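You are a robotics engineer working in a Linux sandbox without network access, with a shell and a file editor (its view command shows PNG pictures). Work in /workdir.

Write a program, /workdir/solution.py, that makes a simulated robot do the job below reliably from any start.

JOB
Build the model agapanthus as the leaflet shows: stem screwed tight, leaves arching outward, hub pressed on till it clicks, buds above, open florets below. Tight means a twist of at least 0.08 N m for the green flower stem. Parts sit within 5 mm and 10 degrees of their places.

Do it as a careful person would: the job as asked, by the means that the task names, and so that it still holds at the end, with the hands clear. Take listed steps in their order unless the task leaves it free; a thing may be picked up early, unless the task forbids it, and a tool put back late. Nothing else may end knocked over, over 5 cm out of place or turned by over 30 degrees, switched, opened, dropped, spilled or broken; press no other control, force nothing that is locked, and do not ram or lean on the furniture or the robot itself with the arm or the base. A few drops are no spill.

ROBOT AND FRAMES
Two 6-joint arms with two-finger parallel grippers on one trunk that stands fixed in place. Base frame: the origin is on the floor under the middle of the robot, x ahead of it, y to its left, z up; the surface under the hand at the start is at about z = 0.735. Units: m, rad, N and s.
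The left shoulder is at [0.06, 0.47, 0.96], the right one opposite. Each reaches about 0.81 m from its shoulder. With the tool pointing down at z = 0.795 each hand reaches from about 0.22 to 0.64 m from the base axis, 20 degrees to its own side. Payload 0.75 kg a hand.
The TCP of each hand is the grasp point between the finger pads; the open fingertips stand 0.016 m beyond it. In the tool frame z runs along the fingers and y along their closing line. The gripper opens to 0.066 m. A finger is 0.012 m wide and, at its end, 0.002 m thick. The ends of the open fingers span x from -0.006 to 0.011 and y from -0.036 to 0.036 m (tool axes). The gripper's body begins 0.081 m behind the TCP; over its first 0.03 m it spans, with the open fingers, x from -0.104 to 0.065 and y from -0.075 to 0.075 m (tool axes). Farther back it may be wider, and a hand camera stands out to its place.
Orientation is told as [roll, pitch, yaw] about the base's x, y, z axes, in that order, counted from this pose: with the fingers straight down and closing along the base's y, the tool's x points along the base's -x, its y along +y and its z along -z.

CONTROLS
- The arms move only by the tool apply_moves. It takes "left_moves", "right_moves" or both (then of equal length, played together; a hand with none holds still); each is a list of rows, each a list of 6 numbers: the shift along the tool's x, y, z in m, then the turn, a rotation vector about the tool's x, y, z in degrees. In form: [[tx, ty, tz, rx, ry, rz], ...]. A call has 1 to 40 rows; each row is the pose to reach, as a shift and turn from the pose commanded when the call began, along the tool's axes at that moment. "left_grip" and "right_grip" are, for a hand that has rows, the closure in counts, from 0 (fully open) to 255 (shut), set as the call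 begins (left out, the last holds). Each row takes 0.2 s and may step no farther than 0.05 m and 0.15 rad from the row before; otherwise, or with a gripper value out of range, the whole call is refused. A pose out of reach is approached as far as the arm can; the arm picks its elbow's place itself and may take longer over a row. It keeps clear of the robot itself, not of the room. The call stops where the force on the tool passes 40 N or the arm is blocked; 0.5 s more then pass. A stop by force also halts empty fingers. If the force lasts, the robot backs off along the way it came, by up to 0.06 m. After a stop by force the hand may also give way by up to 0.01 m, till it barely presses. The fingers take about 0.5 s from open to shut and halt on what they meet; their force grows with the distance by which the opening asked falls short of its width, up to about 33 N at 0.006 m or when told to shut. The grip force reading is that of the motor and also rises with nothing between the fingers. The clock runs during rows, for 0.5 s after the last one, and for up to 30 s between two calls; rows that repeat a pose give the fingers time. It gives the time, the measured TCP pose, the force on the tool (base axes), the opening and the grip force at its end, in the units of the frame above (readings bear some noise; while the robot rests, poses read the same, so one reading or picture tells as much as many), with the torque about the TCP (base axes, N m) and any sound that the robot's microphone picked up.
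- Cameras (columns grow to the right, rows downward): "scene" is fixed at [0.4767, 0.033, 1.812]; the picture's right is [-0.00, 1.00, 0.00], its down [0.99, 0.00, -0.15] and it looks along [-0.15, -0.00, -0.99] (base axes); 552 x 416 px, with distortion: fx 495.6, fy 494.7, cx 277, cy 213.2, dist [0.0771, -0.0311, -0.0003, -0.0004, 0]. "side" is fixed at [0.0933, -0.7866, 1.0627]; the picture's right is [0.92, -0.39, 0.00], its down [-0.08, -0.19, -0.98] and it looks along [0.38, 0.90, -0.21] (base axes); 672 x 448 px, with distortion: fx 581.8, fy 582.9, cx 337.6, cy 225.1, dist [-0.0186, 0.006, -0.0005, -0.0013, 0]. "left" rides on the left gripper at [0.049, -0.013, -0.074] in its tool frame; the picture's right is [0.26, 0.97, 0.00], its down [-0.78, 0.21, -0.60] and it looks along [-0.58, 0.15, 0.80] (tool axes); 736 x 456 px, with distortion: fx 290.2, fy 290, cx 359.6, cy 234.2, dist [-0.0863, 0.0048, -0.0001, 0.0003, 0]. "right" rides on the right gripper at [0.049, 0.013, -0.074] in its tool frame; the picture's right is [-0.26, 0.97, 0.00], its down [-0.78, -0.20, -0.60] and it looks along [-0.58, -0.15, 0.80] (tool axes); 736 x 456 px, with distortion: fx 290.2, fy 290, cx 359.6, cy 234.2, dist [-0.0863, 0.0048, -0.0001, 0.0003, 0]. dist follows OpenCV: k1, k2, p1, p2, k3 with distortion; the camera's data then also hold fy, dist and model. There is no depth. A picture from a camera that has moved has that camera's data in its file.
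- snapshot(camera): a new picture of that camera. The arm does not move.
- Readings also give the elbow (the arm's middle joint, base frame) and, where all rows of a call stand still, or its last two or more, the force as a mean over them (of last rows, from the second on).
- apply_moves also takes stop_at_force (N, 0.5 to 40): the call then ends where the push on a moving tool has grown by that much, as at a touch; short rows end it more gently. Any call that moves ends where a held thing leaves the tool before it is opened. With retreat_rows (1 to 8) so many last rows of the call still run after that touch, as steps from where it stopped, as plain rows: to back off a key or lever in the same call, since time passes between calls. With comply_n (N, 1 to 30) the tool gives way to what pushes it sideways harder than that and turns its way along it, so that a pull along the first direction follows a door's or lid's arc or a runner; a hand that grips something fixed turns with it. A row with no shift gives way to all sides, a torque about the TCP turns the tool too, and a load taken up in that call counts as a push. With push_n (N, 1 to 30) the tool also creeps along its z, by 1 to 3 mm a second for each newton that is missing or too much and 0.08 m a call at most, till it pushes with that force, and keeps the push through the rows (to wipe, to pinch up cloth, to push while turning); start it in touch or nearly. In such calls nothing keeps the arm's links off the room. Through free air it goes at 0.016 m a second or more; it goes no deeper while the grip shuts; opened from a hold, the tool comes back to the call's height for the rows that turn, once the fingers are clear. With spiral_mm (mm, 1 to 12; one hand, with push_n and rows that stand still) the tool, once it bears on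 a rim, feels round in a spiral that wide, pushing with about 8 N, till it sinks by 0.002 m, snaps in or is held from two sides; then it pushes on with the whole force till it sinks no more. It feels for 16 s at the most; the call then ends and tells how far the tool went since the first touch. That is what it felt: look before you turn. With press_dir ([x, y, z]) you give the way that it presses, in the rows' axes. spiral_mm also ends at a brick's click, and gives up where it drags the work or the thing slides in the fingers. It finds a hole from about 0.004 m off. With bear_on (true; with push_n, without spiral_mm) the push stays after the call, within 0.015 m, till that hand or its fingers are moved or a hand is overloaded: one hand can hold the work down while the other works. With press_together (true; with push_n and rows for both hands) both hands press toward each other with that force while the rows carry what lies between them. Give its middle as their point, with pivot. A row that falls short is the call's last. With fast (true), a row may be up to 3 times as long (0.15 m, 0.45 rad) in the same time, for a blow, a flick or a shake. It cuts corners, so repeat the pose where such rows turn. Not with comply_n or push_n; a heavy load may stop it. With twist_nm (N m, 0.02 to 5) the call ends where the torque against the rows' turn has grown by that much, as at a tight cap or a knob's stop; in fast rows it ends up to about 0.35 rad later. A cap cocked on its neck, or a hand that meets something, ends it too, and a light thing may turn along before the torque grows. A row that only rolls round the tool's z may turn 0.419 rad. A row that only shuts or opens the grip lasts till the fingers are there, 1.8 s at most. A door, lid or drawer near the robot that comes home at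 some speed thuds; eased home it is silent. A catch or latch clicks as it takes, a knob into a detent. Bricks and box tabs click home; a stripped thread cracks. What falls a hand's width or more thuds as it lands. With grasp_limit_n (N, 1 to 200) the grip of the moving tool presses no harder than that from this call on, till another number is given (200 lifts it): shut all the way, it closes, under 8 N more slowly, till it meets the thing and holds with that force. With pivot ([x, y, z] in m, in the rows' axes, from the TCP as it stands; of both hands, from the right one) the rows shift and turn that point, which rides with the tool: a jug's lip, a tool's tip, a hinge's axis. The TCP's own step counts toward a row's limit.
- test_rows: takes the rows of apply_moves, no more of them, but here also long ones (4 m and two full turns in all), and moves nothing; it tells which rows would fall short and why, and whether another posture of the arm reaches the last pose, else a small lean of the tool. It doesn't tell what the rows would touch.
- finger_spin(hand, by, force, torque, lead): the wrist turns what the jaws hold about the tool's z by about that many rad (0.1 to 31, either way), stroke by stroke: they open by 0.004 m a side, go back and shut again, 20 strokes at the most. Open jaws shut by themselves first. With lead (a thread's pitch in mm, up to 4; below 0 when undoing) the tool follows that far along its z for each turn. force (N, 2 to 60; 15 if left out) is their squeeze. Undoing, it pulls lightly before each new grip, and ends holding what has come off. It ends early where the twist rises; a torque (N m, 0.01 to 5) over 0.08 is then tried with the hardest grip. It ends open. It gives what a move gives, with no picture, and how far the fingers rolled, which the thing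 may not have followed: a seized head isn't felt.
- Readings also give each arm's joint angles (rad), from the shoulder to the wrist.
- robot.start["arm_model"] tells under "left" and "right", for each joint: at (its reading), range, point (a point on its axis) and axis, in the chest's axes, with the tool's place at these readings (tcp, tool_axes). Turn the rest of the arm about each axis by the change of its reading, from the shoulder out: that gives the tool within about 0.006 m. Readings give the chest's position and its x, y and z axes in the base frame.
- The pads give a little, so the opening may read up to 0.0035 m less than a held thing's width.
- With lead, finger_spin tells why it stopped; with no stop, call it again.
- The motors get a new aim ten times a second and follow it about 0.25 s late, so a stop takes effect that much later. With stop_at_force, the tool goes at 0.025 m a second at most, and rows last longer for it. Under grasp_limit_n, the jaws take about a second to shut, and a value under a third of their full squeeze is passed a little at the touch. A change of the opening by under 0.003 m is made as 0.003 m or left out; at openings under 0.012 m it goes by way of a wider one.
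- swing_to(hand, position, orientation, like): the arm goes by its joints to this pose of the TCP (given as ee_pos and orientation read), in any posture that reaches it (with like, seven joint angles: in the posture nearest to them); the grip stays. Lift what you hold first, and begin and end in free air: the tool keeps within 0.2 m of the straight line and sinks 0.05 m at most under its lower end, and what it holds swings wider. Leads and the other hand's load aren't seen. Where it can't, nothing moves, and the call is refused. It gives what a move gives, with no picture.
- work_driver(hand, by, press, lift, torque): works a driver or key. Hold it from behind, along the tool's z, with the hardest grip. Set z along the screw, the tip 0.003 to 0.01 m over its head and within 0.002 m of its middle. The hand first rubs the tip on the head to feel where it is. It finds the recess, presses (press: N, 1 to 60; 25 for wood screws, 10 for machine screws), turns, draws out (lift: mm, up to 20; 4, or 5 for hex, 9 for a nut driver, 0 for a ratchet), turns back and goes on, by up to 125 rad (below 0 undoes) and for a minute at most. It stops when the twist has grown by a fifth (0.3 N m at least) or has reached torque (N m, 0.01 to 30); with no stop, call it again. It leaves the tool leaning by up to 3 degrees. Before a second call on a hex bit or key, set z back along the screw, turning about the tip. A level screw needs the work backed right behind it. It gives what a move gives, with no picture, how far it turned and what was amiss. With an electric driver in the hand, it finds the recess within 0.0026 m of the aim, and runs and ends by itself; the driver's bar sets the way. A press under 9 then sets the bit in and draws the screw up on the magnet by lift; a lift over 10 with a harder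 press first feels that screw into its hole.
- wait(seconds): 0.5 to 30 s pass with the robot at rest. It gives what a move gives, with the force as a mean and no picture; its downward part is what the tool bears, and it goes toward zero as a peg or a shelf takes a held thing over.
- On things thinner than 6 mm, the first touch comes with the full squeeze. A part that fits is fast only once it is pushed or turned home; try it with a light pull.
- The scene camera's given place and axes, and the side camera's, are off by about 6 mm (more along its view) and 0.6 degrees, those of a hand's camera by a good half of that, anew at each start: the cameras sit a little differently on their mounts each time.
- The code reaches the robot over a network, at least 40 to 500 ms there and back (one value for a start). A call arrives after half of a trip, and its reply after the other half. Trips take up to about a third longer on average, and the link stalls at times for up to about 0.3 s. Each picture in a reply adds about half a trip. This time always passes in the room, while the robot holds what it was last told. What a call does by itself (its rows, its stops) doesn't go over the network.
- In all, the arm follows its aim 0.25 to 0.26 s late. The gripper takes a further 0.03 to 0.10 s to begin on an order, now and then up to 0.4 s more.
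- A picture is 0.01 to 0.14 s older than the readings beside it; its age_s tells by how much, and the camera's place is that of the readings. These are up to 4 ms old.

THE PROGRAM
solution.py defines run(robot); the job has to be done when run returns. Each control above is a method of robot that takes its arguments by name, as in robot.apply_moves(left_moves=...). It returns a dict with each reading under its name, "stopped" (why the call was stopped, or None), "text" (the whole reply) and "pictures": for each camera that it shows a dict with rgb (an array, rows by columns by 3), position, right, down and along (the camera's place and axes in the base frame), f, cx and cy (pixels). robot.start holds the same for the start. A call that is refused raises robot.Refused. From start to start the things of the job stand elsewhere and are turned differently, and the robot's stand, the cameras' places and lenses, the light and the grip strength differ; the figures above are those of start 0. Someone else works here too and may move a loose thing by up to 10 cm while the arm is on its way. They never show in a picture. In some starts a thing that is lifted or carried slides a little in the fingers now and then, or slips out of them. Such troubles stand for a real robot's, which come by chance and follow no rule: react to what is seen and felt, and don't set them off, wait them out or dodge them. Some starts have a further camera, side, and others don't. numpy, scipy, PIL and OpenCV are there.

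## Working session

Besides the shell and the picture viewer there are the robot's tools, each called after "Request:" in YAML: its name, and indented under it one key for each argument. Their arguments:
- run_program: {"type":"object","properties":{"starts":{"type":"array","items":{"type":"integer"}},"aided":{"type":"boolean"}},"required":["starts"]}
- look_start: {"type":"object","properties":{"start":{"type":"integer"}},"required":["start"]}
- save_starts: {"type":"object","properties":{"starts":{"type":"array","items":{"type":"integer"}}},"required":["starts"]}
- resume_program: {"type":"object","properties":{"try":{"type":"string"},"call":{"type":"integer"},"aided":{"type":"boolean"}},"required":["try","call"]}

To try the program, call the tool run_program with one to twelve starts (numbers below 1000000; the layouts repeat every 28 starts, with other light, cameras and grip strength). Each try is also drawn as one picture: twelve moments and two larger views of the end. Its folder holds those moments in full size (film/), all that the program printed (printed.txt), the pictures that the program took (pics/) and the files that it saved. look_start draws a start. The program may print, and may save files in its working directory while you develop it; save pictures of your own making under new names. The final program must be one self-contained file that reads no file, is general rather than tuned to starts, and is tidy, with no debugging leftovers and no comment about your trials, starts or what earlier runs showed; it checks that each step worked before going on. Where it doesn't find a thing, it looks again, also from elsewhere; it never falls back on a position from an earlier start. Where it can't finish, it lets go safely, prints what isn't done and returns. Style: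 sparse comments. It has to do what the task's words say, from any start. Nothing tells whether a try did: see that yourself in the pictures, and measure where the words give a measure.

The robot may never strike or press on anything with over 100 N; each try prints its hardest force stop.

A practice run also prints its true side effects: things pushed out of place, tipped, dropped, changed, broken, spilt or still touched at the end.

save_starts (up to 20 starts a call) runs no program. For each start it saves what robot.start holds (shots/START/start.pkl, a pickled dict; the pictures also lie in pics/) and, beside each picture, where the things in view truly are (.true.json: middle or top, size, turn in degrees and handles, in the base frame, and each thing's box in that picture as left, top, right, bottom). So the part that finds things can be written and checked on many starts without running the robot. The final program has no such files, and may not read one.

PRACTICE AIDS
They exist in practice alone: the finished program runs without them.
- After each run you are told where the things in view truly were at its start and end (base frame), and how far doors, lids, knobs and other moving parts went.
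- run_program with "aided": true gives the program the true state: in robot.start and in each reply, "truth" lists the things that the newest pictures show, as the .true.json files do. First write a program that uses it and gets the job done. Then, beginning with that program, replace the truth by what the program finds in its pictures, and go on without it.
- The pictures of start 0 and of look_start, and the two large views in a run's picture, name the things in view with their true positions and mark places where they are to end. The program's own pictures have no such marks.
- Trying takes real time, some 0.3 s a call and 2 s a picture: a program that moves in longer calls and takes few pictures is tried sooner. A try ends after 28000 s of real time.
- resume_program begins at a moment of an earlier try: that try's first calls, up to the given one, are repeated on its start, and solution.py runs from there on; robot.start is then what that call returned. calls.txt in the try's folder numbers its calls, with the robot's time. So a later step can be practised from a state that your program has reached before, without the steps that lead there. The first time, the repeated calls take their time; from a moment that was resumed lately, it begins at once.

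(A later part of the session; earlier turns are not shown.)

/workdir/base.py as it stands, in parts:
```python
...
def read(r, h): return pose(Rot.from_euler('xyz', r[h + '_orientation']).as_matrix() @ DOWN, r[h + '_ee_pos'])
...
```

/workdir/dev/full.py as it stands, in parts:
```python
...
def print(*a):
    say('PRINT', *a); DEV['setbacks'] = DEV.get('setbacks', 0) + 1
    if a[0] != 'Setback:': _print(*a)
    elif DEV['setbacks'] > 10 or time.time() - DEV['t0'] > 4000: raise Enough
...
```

```bash
cd /workdir && cat src/35_fit.py && cat dev/log.py dev/full.py
```

```text
# ------------------------------------------------- fitting shapes to edges

def hidden(eye, X, blockers):
    """Which points X lie behind one of the (mesh, pose) pairs as seen from the eye."""
    covered = np.zeros(len(X), bool)
    for mesh, T in blockers:
        rays, origin = (X - eye) @ T[:3, :3], carry(inv(T), eye)
        middle, length = mesh.middle - origin, norm(rays, axis=1)
        nearest = rays * np.clip(rays @ middle / length ** 2, 0, 1)[:, None]
        test = np.nonzero(~covered & (norm(nearest - middle, axis=1) < mesh.radius))[0]
        if not len(test):
            continue
        corners = mesh.triangles - origin
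        planes = np.cross(corners, np.roll(corners, -1, 1))
        volume = np.sum(planes[:, 0] * corners[:, 2], 1)
        planes, volume = planes[volume < 0].astype(np.float32), volume[volume < 0].astype(np.float32)
        short = (rays[test] * (1 - 0.001 / length[test, None])).astype(np.float32)
        a, b, c = (short @ planes[:, k].T for k in range(3))
        covered[test] = ((a <= 0) & (b <= 0) & (c <= 0) & (a + b + c < volume)).any(1)
    return covered


class Outline:
    """Samples on the edges of a thing that a view should show, and the edges found across them."""

    def __init__(self, thing, view, blockers, rivals, reach):
        self.thing, self.view = thing, view
        mesh, T = thing.mesh, thing.seen_in(view)
        eye = carry(inv(T), view.T[:3, 3])
        facing = np.sum(mesh.normals * (eye - mesh.ends[:, :1]), 2) > 0
        rim = facing[:, 0] != facing[:, 1]
        edge = np.nonzero(rim | (mesh.sharp & facing[:, 0] & (reach <= 3)))[0]
        length = angle(mesh.ends[edge, 0] - eye, mesh.ends[edge, 1] - eye) * view.focal[0] + 1e-9
        total = np.cumsum(length)
        marks = np.arange(0.5, length.sum(), max(2.5, length.sum() / 700))
        k = np.searchsorted(total, marks)
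        edge, share = edge[k], ((total[k] - marks) / length[k])[:, None]
        X = mesh.ends[edge, 0] * share + mesh.ends[edge, 1] * (1 - share)
        along = unit(mesh.ends[edge, 1] - mesh.ends[edge, 0])
        out = unit(np.cross(along, X - eye))
        out *= np.where(np.sum(out * mesh.normals[edge].sum(1), 1) < 0, -1, 1)[:, None]
        uv = view.project(carry(T, X))
        across = unit(view.project(carry(T, X + 1e-4 * along)) - uv)[:, ::-1] * [1, -1]
        across *= np.where(np.sum(across * (view.project(carry(T, X + 1e-4 * out)) - uv), 1) < 0, -1, 1)[:, None]
        keep = np.nonzero(((uv > 4) & (uv < view.size - 5)).all(1))[0]
        keep = keep[~hidden(view.T[:3, 3], carry(T, (X + 1.5e-4 * out)[keep]), blockers)]
        self.X, self.uv, self.across = X[keep], uv[keep], across[keep]
        self.tones, self.rim = mesh.tones[edge[keep]], rim[edge[keep]]
        beside = self.X + 2.0 * out[keep] * norm(self.X - eye, axis=1, keepdims=True) / view.focal[0]
        self.border = self.rim & ~hidden(view.T[:3, 3], carry(T, eye + 4 * (beside - eye)), [(mesh, T)])
        self.weight = self.offset = self.strength = np.zeros(len(keep))
        if len(keep) >= 4:
            self.search(reach, rivals)

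    def search(self, reach, rivals):
        """Looks for the edges. `rivals` holds, by hue, masks of the other things that might be mistaken for this one."""
        steps = np.arange(-reach - 3, reach + 4)
        line = self.uv[:, None] + steps[:, None] * self.across[:, None]
        aside = 0.8 * self.across[:, None, ::-1] * [1, -1]
        image = self.view.rgb.astype(np.float32)
        colour = sum(cv2.remap(image, (line + k * aside).astype(np.float32), None, cv2.INTER_CUBIC,
                               borderMode=cv2.BORDER_REPLICATE) for k in (-1, 0, 1)) / 3
        change = colour[:, 2:] - colour[:, :-2]
        slope = norm(change, axis=2)
        before, here, after = slope[:, 1:-3], slope[:, 2:-2], slope[:, 3:-1]
        peak = (here > before) & (here >= after)
        place = steps[3:-3] + np.where(peak, 0.5 * (before - after) / np.minimum(before - 2 * here + after, -1e-6), 0)
        like, rival = np.zeros((2, *colour.shape[:2]))
        for tone in set(self.tones):
            some = self.tones == tone
            like[some] = 1.0 if tone == 'hole' else tint(colour[some], tone)
            rival[some] = self.view.at(rivals[tone], line[some]) if tone in rivals else 0
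        inner, outer = np.maximum(like[:, 1:-5], like[:, 2:-4]), np.minimum(like[:, 5:-1], like[:, 6:])
        # Blur carries a bright background's colour some pixels deep into a dark part.
        settled = ramp(here / (1 + norm(colour[:, 1:-5] - colour[:, :-6], axis=2)), 3, 6)
        inner = np.maximum(inner, 0.7 * settled * ndimage.maximum_filter1d(like, 2)[:, :-6])
        vivid = (self.border & np.isin(self.tones, (*HUES, 'wood', 'black')))[:, None]
        contrast = here / (0.12 * colour[:, 3:-3].mean(2) + 7)
        score = peak * ramp(contrast, 0.3, 2.0) ** 0.7 * inner * (1 - 0.7 * vivid * np.abs(outer - rival[:, :-6]))
        dark = np.isin(self.tones, ('hole', 'black')) & self.rim
        score[dark] *= change[dark, 2:-2].sum(2) > 0
        shifts = grid(*[np.arange(-reach, reach + 1)] * 2) if reach > 3 else np.zeros((1, 2))
        shifts = shifts[norm(shifts, axis=1) <= reach]
        soft = ndimage.grey_dilation(score, structure=np.array([[-0.3, 0, -0.3]]))
        self.border &= ~rival[:, reach:reach + 6].any(1)
        sure = np.where(self.border | dark, 1.0, 0.4)
        rows = np.arange(len(score))
        votes = sure @ soft[rows[:, None], np.rint(self.across @ shifts.T).astype(int) + reach]
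        common = self.across @ shifts[np.argmax(votes * (1 - 0.15 * norm(shifts, axis=1) / reach))]
        best = np.argmax(score / (1 + ((place - common[:, None]) / (0.8 + 0.25 * reach)) ** 2), 1)
        self.offset, self.strength = place[rows, best], score[rows, best]
        self.weight = self.strength * sure

    def misses(self):
        X = carry(self.thing.seen_in(self.view), self.X)
        return X, np.sum((self.view.project(X) - self.uv) * self.across, 1) - self.offset

    def tally(self):
        """How many samples of the outer contour lie on an edge, and how many there are."""
        counted = self.border | (self.tones == 'hole') & self.rim
        return np.sum(counted & (self.strength > 0.12) & (np.abs(self.misses()[1]) < 1.3)), counted.sum()


def fit(rig, spreads, views, others, reaches=(10, 5, 3, 2), learn=False, guides=()):
    """Moves things, and slightly the cameras, till their outlines lie on the pictures' edges.

    `spreads` maps each thing to how far it may be from its present pose. `guides` ride on those things and help
    where these are out of sight. Returns each thing's outlines.
    """
    things = list(spreads)
    holders = [thing.holder for thing in things if thing.holder]
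    stations = list(dict.fromkeys(view.stations[name] for view in views for name in [view.name] + holders))
    column = {item: 6 * k + np.arange(6) for k, item in enumerate(stations + things)}
    carrier = {part: thing for thing in things for part in thing.stack if part is thing or part in guides}
    before = {thing: thing.T for thing in things}
    present = dict.fromkeys(things + list(others))
    rivals = {(view, thing): {hue: view.silhouettes([(t.mesh, t.seen_in(view)) for t in present if t is not thing], hue)
                              for hue in thing.kind.mesh.probes} for view in views for thing in carrier}
    for reach in reaches:
        outlines = []
        for view in views:
            blockers = [(t.mesh, t.seen_in(view)) for t in present]
            blockers += [(mesh, station.T @ T) for mesh, station, T in view.robot]
            outlines += [Outline(thing, view, blockers, rivals[view, thing], reach) for thing in carrier]
        for scale in (0.6, 0.35, 0.25):
            H, g = np.zeros((6 * len(column),) * 2), np.zeros(6 * len(column))
            for line in outlines:
                view, thing = line.view, carrier[line.thing]
                X, miss = line.misses()
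                uv = view.project(X)
                pull = np.stack([np.sum((view.project(X + 1e-5 * e) - uv) * line.across, 1) for e in np.eye(3)], 1) / 1e-5

                def about(T, R=np.eye(3)):
                    return np.c_[np.cross(X - T[:3, 3], pull) @ R, pull @ R]

                J, at = [-about(view.T), about(thing.seen_in(view))], [column[view.station], column[thing]]
                if thing.holder:
                    hand = view.stations[thing.holder]
                    J[1:] = about(thing.seen_in(view), hand.tool[:3, :3]), about(hand.T)
                    at.append(column[hand])
                J, at = np.concatenate(J, 1), np.concatenate(at)
                weight = line.weight * (1 if line.thing is thing else 0.03) / (1 + (miss / (0.2 + scale * reach)) ** 2) ** 1.5
                np.add.at(H, np.ix_(at, at), J.T @ (J * weight[:, None]))
                np.add.at(g, at, J.T @ (miss * weight))
            for thing in things:
                at, weight = column[thing], np.asarray(spreads[thing], float) ** -2
                H[at, at] += weight
                g[at] += weight * twist_to(before[thing], thing.T)
                if thing.kind.round:
                    H[np.ix_(at[:3], at[:3])] += 1e6 * np.outer(thing.T[:3, 2], thing.T[:3, 2])
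            change = rig.step(stations, H, g, learn)
            for thing in things:
                thing.move(nudged(thing.T, change[column[thing]]), things)
    return {thing: [line for line in outlines if line.thing is thing] for thing in things}


def agreement(outlines):
    found, expected = np.sum([line.tally() for line in outlines], 0)
    return found / (expected + 6)


# ---- development only
import pickle, time, io, os, sys, traceback, zlib
np.set_printoptions(precision=4, suppress=True, linewidth=200)
DEV = dict(calls=0, t=0.0, t0=time.time(), pics={}, log=None, dumps=0, run=os.getcwd(), truth=None)
SHARED = {k: v for k, v in list(globals().items()) if isinstance(v, Kind)}
SHARED.update({k + '.mesh': v.mesh for k, v in list(SHARED.items())})
SHARED.update({k: v for k, v in list(globals().items()) if isinstance(v, type) and v.__module__ == Kind.__module__})
Grip.__new__.__defaults__ = (0,) * 3
IDS = {id(v): k for k, v in SHARED.items()}
class Pk(pickle.Pickler):
    def persistent_id(s, o): return 'robot' if o is DEV.get('robot', s) else IDS.get(id(o))
class Un(pickle.Unpickler):
    def persistent_load(s, k): return DEV.get('robot') if k == 'robot' else SHARED[k]
def say(*a):
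    with open(DEV['run'] + '/trace.txt', 'a') as f: __import__('builtins').print('[%d t%.0f w%.0f c%.0f]' % (DEV['calls'] + DEV.get('base', 0), DEV['t'], time.time() - DEV['t0'], time.process_time()), *a, file=f)
def dump(name, obj):
    os.makedirs(DEV['run'] + '/d', exist_ok=True); b = io.BytesIO(); Pk(b).dump(obj)
    open(DEV['run'] + '/d/%s.pkl' % name, 'wb').write(b.getvalue())
def undump(path): return Un(open(path, 'rb')).load()
Arm.hold = None; Body.clicked = False
def rebuilt(old):
    if hasattr(old.seats[0], 'play'): old.planner.__init__(old.place); return old
    b = Builder(old.place); b.site = old.site
    for t in b.place.things: t.riders = ()
    for s, o in zip(b.seats, old.seats):
        if o.part: s.fill(o.part)
        if o in old.fastened: b.fastened.add(s)
        if o in old.fastened and s.kind is STEM: s.part.T = s.T
    return b
def _wset(s, d): vars(s).update({'lost': [], 'to_wall': .115, **d})
Workplace.__setstate__ = _wset
def _vget(s): return {k: v for k, v in vars(s).items() if k not in ('rgb', 'maps', 'free', 'robot', 'image')}
def _vset(s, d):
    import glob
    vars(s).update(d); s.maps = {}
    s.file = sorted(glob.glob('%s/pics/*_%s.png' % (s.run, s.name)), key=lambda f: int(f.split('/')[-1].split('_')[0]))[s.number]
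    s.rgb = cv2.imread(s.file)[..., ::-1].copy()
View.__getstate__, View.__setstate__ = _vget, _vset
_vinit = View.__init__
def _vi(s, picture, name, *a): _vinit(s, picture, name, *a); s.number, s.run = picture.get('number', 0), DEV['run']
View.__init__ = _vi
class Spy:
    def __init__(s, robot):
        s.r, s.start, s.Refused = robot, robot.start, robot.Refused
        DEV['log'] = open('log.pkl', 'wb'); DEV['robot'] = s
        import glob
        for f in glob.glob('pics/*.png'): c = f.split('_')[-1][:-4]; DEV['pics'][c] = DEV['pics'].get(c, 0) + 1
    def __getattr__(s, name):
        def f(**a):
            try: r = getattr(s.r, name)(**a)
            except s.Refused as e: say('REFUSED', name, e); raise
            DEV['calls'] += 1; DEV['t'] = r.get('t', DEV['t'])
            for c, p in (r.get('pictures') or {}).items(): p['number'] = DEV['pics'].get(c, 0); DEV['pics'][c] = p['number'] + 1
            if r.get('truth'): DEV['truth'] = r['truth']
            extra = {k: v for k, v in r.items() if v and k not in ('t', 'text', 'pictures', 'truth') and not k.startswith(('left_', 'right_', 'chest', 'left joints', 'right joints'))}
            if extra: say(name, extra)
            d = {k: v for k, v in r.items() if k != 'pictures'}; d.update(call=name, args=a, n=DEV['calls']); pickle.dump(d, DEV['log']); DEV['log'].flush()
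            return r
        return f
def hook(owner, name, after=None, before=None):
    get, put = (owner.__getitem__, owner.__setitem__) if isinstance(owner, dict) else (lambda n: getattr(owner, n), lambda n, v: setattr(owner, n, v))
    old = get(name)
    def f(*a, **k):
        if before: before(*a, **k)
        r = old(*a, **k)
        if after: after(r, *a, **k)
        return r
    put(name, f)
def show(t): return '%s %s z%s yaw %.0f%s' % (t.kind.name, (t.T[:3, 3] * 1e3).round(1), t.T[:3, 2].round(2), np.degrees(heading(t.T)), ' in ' + t.holder if t.holder else '')
def restore(robot, path):
    Spy(robot); w = undump('/workdir/runs/' + path + '.pkl'); b = w.body if hasattr(w, 'body') else w.place.body; b.read(robot.start); return w
def point(name, obj):
    DEV['dumps'] += 1; n = DEV['calls'] + DEV.get('base', 0); obj.call_number = n; dump('%s_%d' % (name, n), obj); say('POINT %s_%d' % (name, n))
def resume(robot, path):
    Spy(robot); h = undump('/workdir/runs/' + path + '.pkl'); h.body.read(robot.start); DEV['base'] = getattr(h, 'call_number', 57); return h
def overlay(view, lines, scale=2, pad=40):
    uv = np.concatenate([l.uv for l in lines if l.thing.kind is not PLINTH or len(lines) == 1] + [np.zeros((0, 2))])
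    if not len(uv): uv = np.array([[0, 0], view.size])
    c = (uv.min(0) + uv.max(0)) / 2; r = max(np.ptp(uv, axis=0).max() / 2 + pad, 60); scale = 240 / r
    M = np.array([[scale, 0, 240 - scale * c[0]], [0, scale, 240 - scale * c[1]]])
    im = cv2.warpAffine(view.rgb[..., ::-1], M, (480, 480), flags=cv2.INTER_CUBIC)
    for l in lines:
        X, miss = l.misses()
        for p, m, s in zip(view.project(X) * scale + M[:, 2], miss, l.strength): cv2.circle(im, tuple(np.rint(np.clip(p, -1e4, 1e4) * 8).astype(int)), 6, (0, 255, 255) if abs(m) < 1.3 and s > 0.12 else (0, 0, 255), -1, cv2.LINE_AA, 3)
    return im
def fit_shots(r, rig, spreads, views, *a, **k):
    if not DEV.get('shots'): return
    os.makedirs(DEV['run'] + '/f', exist_ok=True); n = DEV['calls'] + DEV.get('base', 0); DEV['shot'] = DEV.get('shot', 0) + 1
    cv2.imwrite(DEV['run'] + '/f/%04d_%03d.jpg' % (n, DEV['shot']), np.hstack([overlay(v, [l for t in r for l in r[t] if l.view is v]) for v in views[-2:]]))
def traced(detail=True):
    DEV['shots'] = True; hook(globals(), 'fit', after=fit_shots)
    if detail: hook(Arm, 'drive', after=lambda r, s, path, *a, **k: say('  drive', len(path), (twist_to(fk(s.hand, path[-1]), fk(s.hand, s.q))[3:] * 1e3).round(1), s.force, s.opening, np.round(k['force'], 1) if 'force' in k else ''))
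    hook(Arm, 'travel', after=lambda r, s, g, room: say('travel', s.hand, g.round(2)))
    hook(Arm, 'grip', after=lambda r, s, o, **k: o == 0 and say('grip', s.hand, s.opening))
    hook(Handler, 'fit', after=lambda r, s, sp, *a, **k: say('measure', np.round([agreement(r[t]) for t in sp], 2), *[show(t) for t in sp]))
    hook(Handler, 'sight', after=lambda r, s, arm, seat, **k: say('sight aside %.1f over mouth %.1f turn %.1f' % (r[0] * 1e3, (r[1] - seat.depth) * 1e3, np.degrees(r[2]))))
    hook(Seat, 'holds', after=lambda r, s, t: s.offset(t.T)[0] < 0.02 and say('HOLDS', r, s.name, (np.array(s.offset(t.T)) * [1e3, 1e3, 57.3]).round(1)))
    def gi(t, g): return int(np.argmin([abs(x.tool[2] - g.tool[2]).sum() if t.kind.round else abs(x.tool - g.tool).sum() for x in GRIPS[t.kind] + PICKING_GRIPS.get(t.kind, [])]))
    hook(Handler, 'take', before=lambda s, t, v: say('TAKE', show(t), v.arm.hand, gi(t, v.grip), round(v.cost, 1)))
    hook(Handler, 'hand_over', before=lambda s, m: say('PASS', m.giver.hand, gi(m.giver.load, m.grip), fk(m.giver.hand, m.posture)[:3, 3].round(2)))
    hook(Handler, 'insert', before=lambda s, seat, v: say('INSERT', seat.name, v.arm.hand, round(v.cost, 1)))
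    hook(Handler, 'put_down', before=lambda s, a, *x, **k: say('PUTDOWN', a.hand))
    hook(Workplace, 'forget', before=lambda s, t: say('FORGET', show(t)))
    hook(Workplace, 'add', before=lambda s, t: s.lost and say('ADD', show(t)))
    hook(Workplace, 'confirm', after=lambda r, s, t, *a: say('confirm', r, round(DEV['settle'], 2), show(t)))
    hook(globals(), 'settle', after=lambda r, *a, **k: DEV.update(settle=r))
    hook(Workplace, 'close_ups', before=lambda s, t, *a, **k: say('CLOSEUPS', t.round(3), [k.name for k in s.missing()]))
    hook(Arm, 'roll', after=lambda r, s, by, c, **k: k and say('  twist %.3f' % (-s.torque @ s.tool[:3, 2])))
_print = print
class Enough(BaseException): pass
def print(*a):
    say('PRINT', *a); DEV['setbacks'] = DEV.get('setbacks', 0) + 1
    if a[0] != 'Setback:': _print(*a)
    elif DEV['setbacks'] > 10 or time.time() - DEV['t0'] > 4000: raise Enough
def truths(b, when):
    DEV['robot'].snapshot(camera='scene'); pickle.dump(DEV['truth'], open('truth_%s.pkl' % when, 'wb'))
def _bget(s): return {k: v for k, v in vars(s).items() if k not in ('fasteners',)}
def _bset(s, d): vars(s).update(d); s.fasteners = {STEM: s.screw, HUB: s.press}
Builder.__getstate__, Builder.__setstate__ = _bget, _bset
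Planner.__getstate__ = lambda s: {'place': s.place}
def instrument():
    traced(); DEV['shots'] = False
    def before(s, seat): DEV['shots'] = True; point('%s%d' % (seat.name, s.seats.index(seat)), s)
    hook(Builder, 'install', before=before)
    hook(Handler, 'shove', before=lambda s, t: say('SHOVE', show(t)))
    hook(Arm, 'drag', after=lambda r, s, m: say('DRAG', m[:2], r[:2].round(3)))
    hook(Builder, 'recover', before=lambda s, t: (setattr(s, 'trouble', (type(t[-1]).__name__, getattr(t[-1], 'thing', None))), point('recover', s)))
    hook(Builder, 'finish', after=lambda r, s: point('end', s))
    hook(Workplace, 'hunt', before=lambda s, v: dump('hunt_%d' % (DEV['calls'] + DEV.get('base', 0)), (s, v)))
_run = run
def run(robot):
    try: run_(robot)
    except Enough: _print('DEV STOP')
def run_(robot):
    instrument()
    if not RESUME: return _run(Spy(robot))
    b = rebuilt(resume(robot, RESUME))
    if 'probe' in globals(): return probe(b)
    if 'recover' in RESUME:
        DEV['shots'] = True; kind, thing = b.trouble
        with suppress(Failure): b.recover([Lost(thing) if thing else globals()[kind]()])
    b.build(); b.finish()
```

```bash
cd /workdir && cat t66.py t34.py t65.py rp.py; ls runs | tail -20
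```

```text
# why no takings for the loose part at a checkpoint
from rp import *
exec(compile(open('dev/log.py').read(), 'log', 'exec')) if 'state' not in globals() else None
run, n, kind = sys.argv[1], int(sys.argv[2]), {'bud': BUD, 'floret': FLORET, 'leaf': LEAF, 'hub': HUB, 'stem': STEM}[sys.argv[3]]
b = ckb(run, n)
for t in b.loose(kind):
    if b.planner.takings(t): continue
    print(t.centre, t.T[:3, 2], 'bench frame', carry(inv(b.place.one(BENCH).T), t.centre), 'wall', b.place.to_wall)
    room = b.place.room(without=[t])
    for arm in b.arms.values():
        rows = []
        for k, g in enumerate(GRIPS[kind] + PICKING_GRIPS.get(kind, [])):
            at = (turned(t.T, kind) @ g.tool)[:, None]; runs = np.concatenate([at @ APPROACH, shift(np.outer((0.02, 0.04), EZ)) @ at], 1)
            q, c = effort(arm.calibration, runs); balls = hand_balls(g.opening, g.width)
            floor = (carry(at[:, 0], balls[:, :3])[..., 2] - balls[:, 3]).min(1) - TABLE
            gaps = room.arm_clearance(arm.calibration, q, balls).min(-1); ease = comfort(*arm.calibration.joints(runs)).min(-1)
            rows += [(k, j, floor[j], gaps[j], ease[j], *at[j, 0, :3, 2]) for j in range(len(at))]
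        R = np.array(rows); print(arm.hand, 'n', len(R), 'over table', (R[:, 2] > 0).sum(), 'clear', (R[:, 3] > 0).sum(), 'reach', (R[:, 4] > 0).sum(), 'reach&over', ((R[:, 4] > 0) & (R[:, 2] > 0)).sum())
        print(R[np.argsort(-np.minimum(R[:, 3] * 30, R[:, 4]))[:5]].round(3))
# dropped parts: can they be taken and planned?
from rp import *
run = sys.argv[1]; rng = np.random.default_rng(1)
for name, kind, k in (('stem0', STEM, 0), ('leaf', LEAF, -1), ('hub', HUB, 0), ('bud', BUD, 3), ('floret', FLORET, 3)):
    if kind.name not in sys.argv[2]: continue
    f = sorted(glob.glob('runs/%s/d/%s*' % (run, name)), key=lambda f: int(f[:-4].split('_')[-1]))[k]
    b = rebuilt(undump(f)); seat = b.due()[0]; t = b.loose(kind)[0]; out = Counter(); bad = []; t0 = time.time()
    if kind is STEM: b.plinth.move(undump(glob.glob('runs/%s/d/hub*' % run)[0]).plinth.T)
    tree = cKDTree(cloud_of(standing(b.place.things[1:], t)))
    while sum(out.values()) < 30:
        r = rng.integers(len(kind.rests)); T = spin(rng.uniform(0, 7)) @ kind.rests[r]
        t.T = shift(carry(b.place.one(BENCH).T, rng.uniform([-0.32, -0.3, 0], [-0.05, 0.25, 0])) - carry(T, kind.centre) * [1, 1, 0]) @ T
        gap = tree.query(carry(t.T, t.mesh.skin))[0].min()
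        if gap < 0.003: continue
        res = 'ok' if b.planner.plan([t], seat)[1] else 'noplan' if b.planner.takings(t) else 'notake'
        if res == 'notake':
            class Done(Exception): pass
            def stop(*a): raise Done(sys._getframe(1).f_locals['way'])
            b.handler.approach = stop; T0 = t.T
            for n in range(3):
                try: b.handler.shove(t)
                except Done as d:
                    t.T = shift(d.args[0]) @ t.T
                    if b.planner.takings(t): res = 'sh%d' % (n + 1); break
            t.T = T0
        out[res] += 1
        if res[0] == 'n': bad.append('%s%s z%.1f g%d' % (res[2], (t.centre[:2] * 100).round().astype(int), t.T[2, 2], gap * 1e3))
    print(run[9:], kind.name, len(kind.rests), dict(out), '%.1fs' % ((time.time() - t0) / 30), *bad[:12])
# per insertion: agreement of the load at each sight, drift of the in-hand pose, outcome
import re, glob, sys, numpy as np
nums = lambda s: np.array(re.findall(r'-?\d+\.?\d*', s), float)
rows = []
for r in sorted(glob.glob('runs/03[5-9]_*') + glob.glob('runs/04*')):
    try: T = [(int(l[1:].split()[0]), l.split('] ', 1)[1].strip()) for l in open(r + '/trace.txt') if l[0] == '[' and '] ' in l]
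    except Exception: continue
    cur = None
    for i, (n, l) in enumerate(T):
        if l.startswith('INSERT'):
            before = next(T[k][1] for k in range(i, 0, -1) if T[k][1].startswith('measure'))
            cur = dict(run=r[5:], n=n, kind=l.split()[1], a=[], p=[], ok=None, p0=nums(before)[1:4], h=[]); rows.append(cur)
        elif cur and cur['ok'] is None:
            if l.startswith('sight'):
                v = nums(T[i - 1][1]); cur['a'].append(v[0]); cur['p'].append(v[2:5]); cur['h'].append(nums(l))
            elif l.startswith('POINT') or l.startswith('PRINT The'): cur['ok'] = 'ok'
            elif l.startswith('PRINT'): cur['ok'] = l[15:60]
for kind in ('stem', 'leaf', 'hub', 'bud', 'floret'):
    R = [x for x in rows if x['kind'] == kind and x['a']]
    print(kind, len(R), 'first', np.percentile([x['a'][0] for x in R], [1, 3, 10, 50]).round(2), 'min', np.percentile([min(x['a']) for x in R], [1, 3, 10, 50]).round(2), 'sights', np.percentile([len(x['a']) for x in R], [50, 90, 99]))
    for x in R:
        drift = np.linalg.norm(np.array(x['p']) - x['p'][0], axis=1).max()
        if kind != 'leaf' and (x['a'][0] < 0.62 or drift > 4 or len(x['a']) > 10) or x['ok'] != 'ok':
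            print('   ', x['run'], x['n'], 'first %.2f min %.2f n %d drift %.1f' % (x['a'][0], min(x['a']), len(x['a']), drift), x['ok'])
from off import *
import json, sys
from tr import log
class Fake:
    class Refused(Exception): pass
    def __init__(s, run): s.run = run; s.L = {d['n']: d for d in log(run)}; s.n = 0; S = [n for n, d in s.L.items() if d['call'] == 'snapshot']; P = sorted((f for f in glob.glob('runs/%s/pics/*.png' % run) if '/000_' not in f), key=lambda f: int(f.split('/')[-1].split('_')[0])); s.files = dict(zip(S[::-1], P[::-1]))
    def pic(s, n, cam):
        base = s.files[n][:-4]; assert base.endswith(cam); p = json.load(open(base + '.json')); p['rgb'] = cv2.imread(base + '.png')[..., ::-1].copy(); return p
    def snapshot(s, camera): s.n += 1; return {'pictures': {camera: s.pic(s.n, camera)}}
    def look(s, body, last):
        """views of the run of snapshots that ends at call `last`"""
        n = last
        while s.L[n]['call'] == 'snapshot': n -= 1
        body.robot = s; body.read(s.L[n]); cams = []
        for k in range(last, n, -1):
            if s.L[k]['args']['camera'] in cams: break
            cams.insert(0, s.L[k]['args']['camera'])
        s.n = last - len(cams); return body.look(*cams)
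def ck(run, n):
    f = max((f for f in glob.glob('runs/%s/d/*.pkl' % run) if 'hunt' not in f and int(f[:-4].split('_')[-1]) <= n), key=lambda f: int(f[:-4].split('_')[-1]))
    return rebuilt(undump(f))
def tagged(run, tag, lo, hi):
    return [n for l in open('runs/%s/trace.txt' % run) if l[0] == '[' and ('] ' + tag) in l and lo <= (n := int(l[1:].split()[0])) <= hi]
def ckb(run, n):
    b = ck(run, n); b.fasteners = {STEM: b.screw, HUB: b.press}; return b
040_start40
040_start42
040_start43
040_start44
040_start45
040_start46
040_start47
040_start48
041_start46
041_start47
041_start49
041_start50
041_start51
041_start52
041_start53
041_start54
041_start56
041_start57
041_start59
041_start60
```

```bash
cd /workdir; grep -n "PRINT\|SHOVE" runs/041_start46/trace.txt | head; python t65.py 2>&1 | tail -45
```

```text
86:[108 t271 w310 c26] PRINT Setback: the plinth is not where it should be
844:[745 t1321 w1670 c107] PRINT Setback: the bud is not where it should be
1047:[917 t1597 w2023 c133] SHOVE bud [216.6 172.7 728.2] z[ 0.93 -0.29  0.22] yaw 83
1048:[917 t1597 w2028 c137] PRINT Setback: no bud could be brought to its seat
1051:[918 t1604 w2033 c138] SHOVE bud [216.6 172.7 728.2] z[ 0.93 -0.29  0.22] yaw 83
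1052:[918 t1604 w2037 c141] PRINT Setback: no bud could be brought to its seat
1055:[919 t1610 w2042 c142] SHOVE bud [216.6 172.7 728.2] z[ 0.93 -0.29  0.22] yaw 83
1056:[919 t1610 w2046 c145] PRINT Setback: no bud could be brought to its seat
1059:[920 t1616 w2051 c146] SHOVE bud [216.6 172.7 728.2] z[ 0.93 -0.29  0.22] yaw 83
1060:[920 t1616 w2055 c150] PRINT Setback: no bud could be brought to its seat
stem 47 first [0.83 0.89 0.92 0.95] min [0.81 0.86 0.9  0.94] sights [ 6. 10. 11.]
    035_start20 122 first 0.97 min 0.96 n 11 drift 2.1 ok
    041_start51 89 first 0.94 min 0.94 n 11 drift 2.1 ok
leaf 191 first [0.56 0.63 0.74 0.9 ] min [0.45 0.52 0.64 0.87] sights [ 8.  13.  22.1]
    035_start23 282 first 0.68 min 0.60 n 25 drift 7.5 the leaf does not go into its seat
    036_start26 505 first 0.74 min 0.72 n 5 drift 1.5 the leaf has shifted in the hand
    039_start42 385 first 0.82 min 0.67 n 16 drift 0.8 the leaf does not go into its seat
    040_start45 409 first 0.92 min 0.86 n 13 drift 2.1 the left arm stopped: row 28 (row 28: the arm
    040_start47 724 first 0.70 min 0.61 n 15 drift 27.0 the leaf has shifted in the hand
    040_start47 847 first 0.86 min 0.41 n 10 drift 14.0 the leaf is not where it should be
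    041_start53 337 first 0.84 min 0.76 n 14 drift 15.6 the leaf has shifted in the hand
    041_start56 481 first 0.83 min 0.60 n 7 drift 4.0 the left arm stopped: row 4 (row 4: the arm w
hub 44 first [0.86 0.86 0.88 0.9 ] min [0.82 0.83 0.84 0.89] sights [6.  7.7 9. ]
    035_start24 440 first 0.93 min 0.87 n 5 drift 0.1 the hub did not click
bud 263 first [0.71 0.74 0.78 0.88] min [0.61 0.64 0.72 0.83] sights [ 7.  8. 11.]
    035_start21 730 first 0.74 min 0.66 n 11 drift 1.0 ok
    036_start25 614 first 0.92 min 0.74 n 8 drift 5.9 ok
    039_start41 778 first 0.75 min 0.69 n 9 drift 9.2 ok
    041_start46 692 first 0.42 min 0.42 n 8 drift 12.2 the bud is not where it should be
    041_start49 679 first 0.86 min 0.78 n 11 drift 1.7 ok
    041_start59 796 first 0.85 min 0.63 n 7 drift 4.8 ok
    041_start60 673 first 0.86 min 0.86 n 15 drift 4.3 ok
    041_start60 809 first 0.92 min 0.85 n 12 drift 1.5 ok
floret 212 first [0.7  0.72 0.81 0.89] min [0.63 0.65 0.7  0.83] sights [ 7.    8.   11.89]
    035_start18 1045 first 0.81 min 0.70 n 10 drift 4.9 ok
    035_start19 921 first 0.72 min 0.66 n 12 drift 1.1 ok
    035_start19 1049 first 0.92 min 0.88 n 11 drift 4.3 ok
    036_start26 1246 first 0.91 min 0.86 n 7 drift 0.6 the floret is not where it should be
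    039_start33 1046 first 0.75 min 0.66 n 11 drift 1.8 ok
    039_start55 1046 first 0.90 min 0.65 n 11 drift 3.7 ok
    041_start49 1030 first 0.87 min 0.83 n 12 drift 5.7 ok
    041_start57 863 first 0.72 min 0.72 n 11 drift 4.2 ok
    041_start59 1048 first 0.92 min 0.81 n 14 drift 3.7 ok
```

```bash
cd /workdir && awk -F'[][ ]' '$2>=688 && $2<=722' runs/041_start46/trace.txt | grep -v "drive" | cut -c1-190; echo; awk -F'[][ ]' '$2>=337 && $2<=406' runs/041_start53/trace.txt | grep -v "drive" | cut -c1-170
```

```text
[688 t1236 w1548 c93] measure [0.91] bud [377.7 317.8 738.4] z[0.01 0.   1.  ] yaw -0
[690 t1241 w1551 c93] grip left 0.0128
[692 t1244 w1556 c93] measure [0.84] bud [ 2.2 -0.9 72.4] z[ 0.02  0.02 -1.  ] yaw 150 in left
[692 t1244 w1557 c93] INSERT bud left 0.1
[693 t1249 w1564 c93] travel right [ 1.2   0.29  1.65 -0.91  0.32 -0.09]
[694 t1249 w1565 c94] measure [0.89] hub [350.   92.2 909.1] z[0. 0. 1.] yaw 168
[695 t1254 w1571 c94] travel left [0.56 0.31 1.33 0.54 1.5  0.06]
[697 t1254 w1574 c94] measure [0.43] bud [ 3.1 -0.9 77.3] z[-0.05  0.04 -1.  ] yaw 150 in left
[697 t1254 w1574 c95] measure [0.34] bud [ 1.5 -0.3 86.1] z[-0.05  0.03 -1.  ] yaw 150 in left
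[697 t1254 w1574 c95] measure [0.41] bud [ 2.9 -0.7 77.5] z[-0.05  0.03 -1.  ] yaw 150 in left
[697 t1254 w1574 c95] measure [0.38] bud [ 1.5 -0.4 85.5] z[-0.05  0.03 -1.  ] yaw 150 in left
[697 t1254 w1574 c95] measure [0.36] bud [ 1.3 -0.1 84.8] z[-0.05  0.02 -1.  ] yaw 150 in left
[697 t1254 w1574 c95] measure [0.37] bud [-5.1  0.9 81.4] z[ 0.09  0.01 -1.  ] yaw 150 in left
[697 t1254 w1574 c95] measure [0.37] bud [ 1.8 -0.2 84.8] z[-0.05  0.02 -1.  ] yaw 150 in left
[697 t1254 w1575 c95] measure [0.44 0.94] bud [ 3.  -0.8 77.6] z[-0.05  0.04 -1.  ] yaw 150 in left hub [350.2  92.6 908.9] z[0. 0. 1.] yaw 168
[697 t1254 w1575 c95] measure [0.42] bud [ 2.5 -0.7 79.4] z[-0.05  0.03 -1.  ] yaw 150 in left
[697 t1254 w1575 c96] measure [0.42] bud [ 2.8 -0.8 78.3] z[-0.05  0.03 -1.  ] yaw 150 in left
[697 t1254 w1575 c96] measure [0.41] bud [ 1.6 -0.8 85.3] z[-0.05  0.04 -1.  ] yaw 150 in left
[697 t1254 w1575 c96] measure [0.37] bud [ 0.9 -0.9 85.9] z[-0.05  0.05 -1.  ] yaw 151 in left
[697 t1254 w1575 c96] measure [0.41] bud [ 1.9 -0.8 83.8] z[-0.04  0.03 -1.  ] yaw 150 in left
[697 t1254 w1575 c96] measure [0.44] bud [ 3.1 -0.9 77.5] z[-0.05  0.04 -1.  ] yaw 150 in left
[697 t1254 w1576 c96] measure [0.45] bud [ 3.  -0.7 77.9] z[-0.06  0.03 -1.  ] yaw 150 in left
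[697 t1254 w1576 c96] measure [0.42 0.93] bud [ 3.  -0.8 77.9] z[-0.05  0.04 -1.  ] yaw 150 in left hub [350.3  92.6 908.9] z[0. 0. 1.] yaw 168
[697 t1254 w1576 c96] sight aside 1.6 over mouth 9.9 turn 4.0
[701 t1259 w1583 c97] measure [0.52 0.92] bud [ 3.8 -0.9 80.9] z[-0.1   0.05 -0.99] yaw 150 in left hub [350.3  92.7 908.9] z[0. 0. 1.] yaw 168
[701 t1259 w1583 c97] measure [0.52] bud [ 3.5 -0.7 81.8] z[-0.1   0.04 -0.99] yaw 150 in left
[701 t1259 w1584 c97] measure [0.47] bud [ 2.9 -1.3 83.5] z[-0.1   0.06 -0.99] yaw 150 in left
[701 t1259 w1584 c97] measure [0.55] bud [ 3.6 -0.8 81.3] z[-0.1   0.04 -0.99] yaw 150 in left
[701 t1259 w1584 c97] measure [0.41] bud [ 3.3 -0.5 85.3] z[-0.11  0.03 -0.99] yaw 150 in left
[701 t1259 w1584 c97] measure [0.51] bud [ 3.3 -0.3 82.7] z[-0.1   0.03 -0.99] yaw 150 in left
[701 t1259 w1584 c97] measure [0.53] bud [ 3.4 -0.5 83.2] z[-0.1   0.04 -0.99] yaw 150 in left
[701 t1259 w1584 c97] measure [0.51] bud [ 3.4 -0.6 82.4] z[-0.1   0.04 -0.99] yaw 150 in left
[701 t1259 w1585 c98] measure [0.55 0.93] bud [ 3.8 -0.8 81.2] z[-0.1   0.04 -0.99] yaw 150 in left hub [350.3  92.8 908.9] z[0. 0. 1.] yaw 168
[701 t1259 w1585 c98] sight aside 1.4 over mouth 3.0 turn 3.2
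[709 t1267 w1595 c98] measure [0.52 0.93] bud [ 5.3 -1.4 82.9] z[-0.15  0.06 -0.99] yaw 150 in left hub [350.1  92.6 908.9] z[-0.  0.  1.] yaw 168
[709 t1267 w1595 c98] measure [0.49] bud [ 4.7 -1.  84.6] z[-0.15  0.06 -0.99] yaw 150 in left
[709 t1267 w1596 c98] measure [0.5] bud [ 4.7 -0.9 84.6] z[-0.15  0.05 -0.99] yaw 150 in left
[709 t1267 w1596 c98] measure [0.47] bud [ 4.7 -0.9 84.3] z[-0.15  0.05 -0.99] yaw 150 in left
[709 t1267 w1596 c98] measure [0.5] bud [ 4.7 -0.8 84.4] z[-0.15  0.05 -0.99] yaw 150 in left
[709 t1267 w1596 c98] measure [0.49] bud [ 4.7 -0.9 84.5] z[-0.15  0.05 -0.99] yaw 150 in left
[709 t1267 w1596 c99] measure [0.5] bud [ 4.6 -0.9 84.7] z[-0.15  0.05 -0.99] yaw 150 in left
[709 t1267 w1596 c99] measure [0.48] bud [ 4.7 -0.4 84.4] z[-0.15  0.04 -0.99] yaw 150 in left
[709 t1267 w1597 c99] measure [0.5  0.93] bud [ 5.3 -1.4 83.2] z[-0.15  0.06 -0.99] yaw 150 in left hub [350.2  92.7 908.9] z[-0.  0.  1.] yaw 168
[709 t1267 w1597 c99] sight aside 1.2 over mouth 0.8 turn 3.1
[717 t1275 w1607 c99] measure [0.54 0.93] bud [ 5.8 -1.2 85.5] z[-0.19  0.07 -0.98] yaw 150 in left hub [350.2  92.5 909. ] z[-0.  0.  1.] yaw 168
[717 t1275 w1608 c99] measure [0.45] bud [ 5.9 -1.1 86.5] z[-0.2   0.06 -0.98] yaw 150 in left
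[717 t1275 w1608 c100] measure [0.45] bud [ 5.6 -1.  86.7] z[-0.2   0.06 -0.98] yaw 150 in left
[717 t1275 w1608 c100] measure [0.5] bud [ 5.6 -0.4 87.7] z[-0.2   0.05 -0.98] yaw 150 in left
[717 t1275 w1609 c100] measure [0.48] bud [ 5.7 -1.  86.5] z[-0.19  0.06 -0.98] yaw 150 in left
[717 t1275 w1609 c100] measure [0.45] bud [ 5.7 -1.1 86.4] z[-0.19  0.06 -0.98] yaw 150 in left
[717 t1275 w1609 c100] measure [0.47] bud [ 5.7 -1.  86.4] z[-0.19  0.06 -0.98] yaw 150 in left
[717 t1275 w1609 c100] measure [0.47] bud [ 5.7 -1.  87.3] z[-0.2   0.06 -0.98] yaw 150 in left
[717 t1275 w1609 c101] measure [0.45 0.93] bud [ 5.8 -1.  85.9] z[-0.19  0.06 -0.98] yaw 150 in left hub [350.2  92.6 909. ] z[-0.  0.  1.] yaw 168
[717 t1275 w1609 c101] sight aside 1.5 over mouth -1.0 turn 3.3

[337 t645 w772 c42] measure [0.92] leaf [-21.8  -0.9  89.5] z[ 0.07  0.   -1.  ] yaw -1 in right
[337 t645 w772 c42] INSERT leaf right 0.3
[338 t648 w776 c43] travel left [ 1.46  0.8   1.2  -1.04  1.25  2.41]
[339 t648 w777 c43] measure [0.9] plinth [362.1 -52.9 734.8] z[-0.  0.  1.] yaw 0
[340 t658 w791 c45] travel right [0.97 0.75 1.01 0.05 1.35 2.58]
[342 t658 w794 c45] measure [0.85] leaf [-15.3  -0.7  87. ] z[-0.01  0.02 -1.  ] yaw -1 in right
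[342 t658 w795 c45] measure [0.84 0.94] leaf [-14.1  -0.4  86.4] z[-0.02  0.02 -1.  ] yaw -1 in right plinth [362.2 -53.4 734.8] z[-0.  0.  1.] yaw 0
[342 t658 w795 c45] sight aside 7.3 over mouth 21.7 turn 5.2
[345 t661 w801 c45] measure [0.84 0.92] leaf [-14.1  -0.5  86.4] z[-0.02  0.02 -1.  ] yaw -1 in right plinth [362.  -53.5 734.7] z[-0.  0.  1.] yaw 0
[345 t661 w801 c45] sight aside 0.8 over mouth 8.1 turn 0.3
[353 t668 w813 c45] measure [0.87 0.92] leaf [-14.   -0.6  86.4] z[-0.02  0.02 -1.  ] yaw -1 in right plinth [362.1 -53.4 734.8] z[-0.  0.  1.] yaw 0
[353 t668 w813 c45] sight aside 0.3 over mouth 2.9 turn 0.2
[356 t671 w819 c46] measure [0.82 0.91] leaf [-15.2  -0.1  86.2] z[-0.01  0.01 -1.  ] yaw -1 in right plinth [362.2 -53.4 734.7] z[-0.  0.  1.] yaw 0
[356 t671 w819 c46] sight aside 0.7 over mouth -1.1 turn 0.9
[359 t673 w825 c46] measure [0.81 0.89] leaf [-18.6   0.8  85.1] z[ 0.04 -0.   -1.  ] yaw -1 in right plinth [362.2 -53.5 734.7] z[-0.  0.  1.] yaw 0
[359 t673 w825 c46] sight aside 0.6 over mouth -1.2 turn 2.4
[362 t676 w831 c46] measure [0.81 0.92] leaf [-22.3   1.1  83.7] z[ 0.09 -0.   -1.  ] yaw -1 in right plinth [362.1 -53.5 734.8] z[-0.  0.  1.] yaw 0
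[362 t676 w831 c46] sight aside 0.7 over mouth -1.2 turn 2.6
[365 t678 w837 c46] measure [0.75] leaf [-23.1  -0.   84.1] z[ 0.1  -0.   -0.99] yaw 0 in right
[365 t678 w837 c46] measure [0.78] leaf [-23.3  -0.9  84.1] z[ 0.1   0.01 -0.99] yaw 0 in right
[365 t678 w837 c46] measure [0.75] leaf [-22.    0.8  85.5] z[ 0.09 -0.01 -1.  ] yaw 0 in right
[365 t678 w837 c46] measure [0.79] leaf [-23.4  -0.9  84.2] z[ 0.11  0.01 -0.99] yaw 0 in right
[365 t678 w837 c46] measure [0.74] leaf [-22.8   0.1  84.2] z[ 0.1  -0.01 -1.  ] yaw 0 in right
[365 t678 w837 c47] measure [0.76] leaf [-23.    0.1  84.1] z[ 0.1  -0.   -0.99] yaw 0 in right
[365 t678 w837 c47] measure [0.79] leaf [-23.3  -0.8  84.1] z[ 0.1   0.   -0.99] yaw 0 in right
[365 t678 w837 c47] measure [0.83 0.92] leaf [-22.6   0.6  83.6] z[ 0.09  0.   -1.  ] yaw -1 in right plinth [362.  -53.5 734.6] z[-0.  0.  1.] yaw 0
[365 t678 w837 c47] sight aside 1.7 over mouth 5.6 turn 3.1
[370 t683 w845 c47] measure [0.78 0.93] leaf [-22.4   1.1  83.7] z[ 0.09 -0.01 -1.  ] yaw -1 in right plinth [362.  -53.5 734.6] z[-0.  0.  1.] yaw 0
[370 t683 w845 c47] sight aside 0.8 over mouth 7.7 turn 0.5
[378 t691 w856 c47] measure [0.8  0.91] leaf [-21.9   1.3  83.7] z[ 0.09 -0.   -1.  ] yaw -1 in right plinth [362.5 -53.2 734.7] z[-0.  0.  1.] yaw 0
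[378 t691 w856 c47] sight aside 1.5 over mouth -0.7 turn 0.4
[386 t697 w866 c47] measure [0.83 0.94] leaf [-22.2   1.2  83.5] z[ 0.09 -0.   -1.  ] yaw -1 in right plinth [362.2 -53.4 734.8] z[-0.  0.  1.] yaw 0
[386 t697 w866 c47] sight aside 1.3 over mouth 4.2 turn 0.4
[395 t706 w880 c48] measure [0.79 0.91] leaf [-24.7   1.4  82.5] z[ 0.12 -0.01 -0.99] yaw -1 in right plinth [362.1 -53.4 734.8] z[-0.  0.  1.] yaw 0
[395 t706 w880 c48] sight aside 0.1 over mouth -1.3 turn 1.5
[398 t708 w887 c48] measure [0.78 0.92] leaf [-26.9   1.3  81.1] z[ 0.16 -0.01 -0.99] yaw -1 in right plinth [362.2 -53.3 734.9] z[-0.  0.  1.] yaw 0
[398 t708 w887 c48] sight aside 0.1 over mouth -1.2 turn 1.3
[401 t710 w893 c48] measure [0.76 0.93] leaf [-28.5   1.2  80.5] z[ 0.18 -0.01 -0.98] yaw -0 in right plinth [362.1 -53.2 734.8] z[-0.  0.  1.] yaw 0
[401 t710 w893 c48] sight aside 0.5 over mouth -1.3 turn 0.9
[404 t713 w898 c48] measure [0.73] leaf [-29.3   1.   81. ] z[ 0.19 -0.01 -0.98] yaw 0 in right
[404 t713 w898 c48] measure [0.74] leaf [-29.3   0.   81.1] z[ 0.19 -0.01 -0.98] yaw 1 in right
[404 t713 w898 c48] measure [0.72] leaf [-28.4   0.6  82.7] z[ 0.18 -0.01 -0.98] yaw 1 in right
[404 t713 w898 c48] measure [0.75] leaf [-29.3   1.1  81.1] z[ 0.19 -0.01 -0.98] yaw 0 in right
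[404 t713 w898 c48] measure [0.75] leaf [-29.3   1.1  81.1] z[ 0.19 -0.01 -0.98] yaw 0 in right
[404 t713 w898 c49] measure [0.73] leaf [-29.1   0.   81.4] z[ 0.19 -0.01 -0.98] yaw 1 in right
[404 t713 w899 c49] measure [0.75] leaf [-29.2   1.   80.9] z[ 0.19 -0.01 -0.98] yaw 0 in right
[404 t713 w899 c49] measure [0.82 0.92] leaf [-28.4   1.2  80.8] z[ 0.18 -0.   -0.98] yaw -1 in right plinth [362.2 -53.4 734.7] z[-0.  0.  1.] yaw 0
[404 t713 w899 c49] sight aside 1.2 over mouth 5.5 turn 0.9
[405 t717 w903 c49] PRINT Setback: the leaf has shifted in the hand
[405 t717 w903 c49] POINT recover_405
[406 t719 w905 c49] POINT leaf2_406
[406 t719 w905 c49] PASS right 7 [0.36 0.05 0.98]
```

```bash
cd /workdir && cat > t67.py <<'EOF'
exec(open('t65.py').read().split("for kind in")[0])
from collections import Counter
for kind in ('stem', 'leaf', 'hub', 'bud', 'floret'):
    C = Counter()
    for x in rows:
        if x['kind'] != kind or not x['a']: continue
        h = [v[1] for v in x['h']]; n = 1 + sum(a < 1.5 and b > 4.5 for a, b in zip(h, h[1:]))
        C[n, x['ok'] == 'ok'] += 1
    print(kind, sorted(C.items()))
    print('   last-sight agreement', np.percentile([x['a'][-1] for x in rows if x['kind'] == kind and x['a'] and x['ok'] == 'ok'], [0, 1, 3, 10]).round(2))
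EOF
python t67.py
```

```text
stem [((np.int64(1), True), 41), ((np.int64(2), True), 6)]
   last-sight agreement [0.83 0.86 0.89 0.92]
leaf [((np.int64(1), False), 2), ((np.int64(1), True), 166), ((np.int64(2), False), 3), ((np.int64(2), True), 9), ((np.int64(3), False), 2), ((np.int64(3), True), 7), ((np.int64(4), False), 1), ((np.int64(4), True), 1)]
   last-sight agreement [0.43 0.52 0.6  0.73]
hub [((np.int64(1), False), 1), ((np.int64(1), True), 43)]
   last-sight agreement [0.82 0.82 0.83 0.86]
bud [((np.int64(1), False), 1), ((np.int64(1), True), 259), ((np.int64(2), True), 1), ((np.int64(3), True), 2)]
   last-sight agreement [0.61 0.66 0.68 0.74]
floret [((np.int64(1), False), 1), ((np.int64(1), True), 205), ((np.int64(2), True), 6)]
   last-sight agreement [0.51 0.64 0.69 0.73]
```

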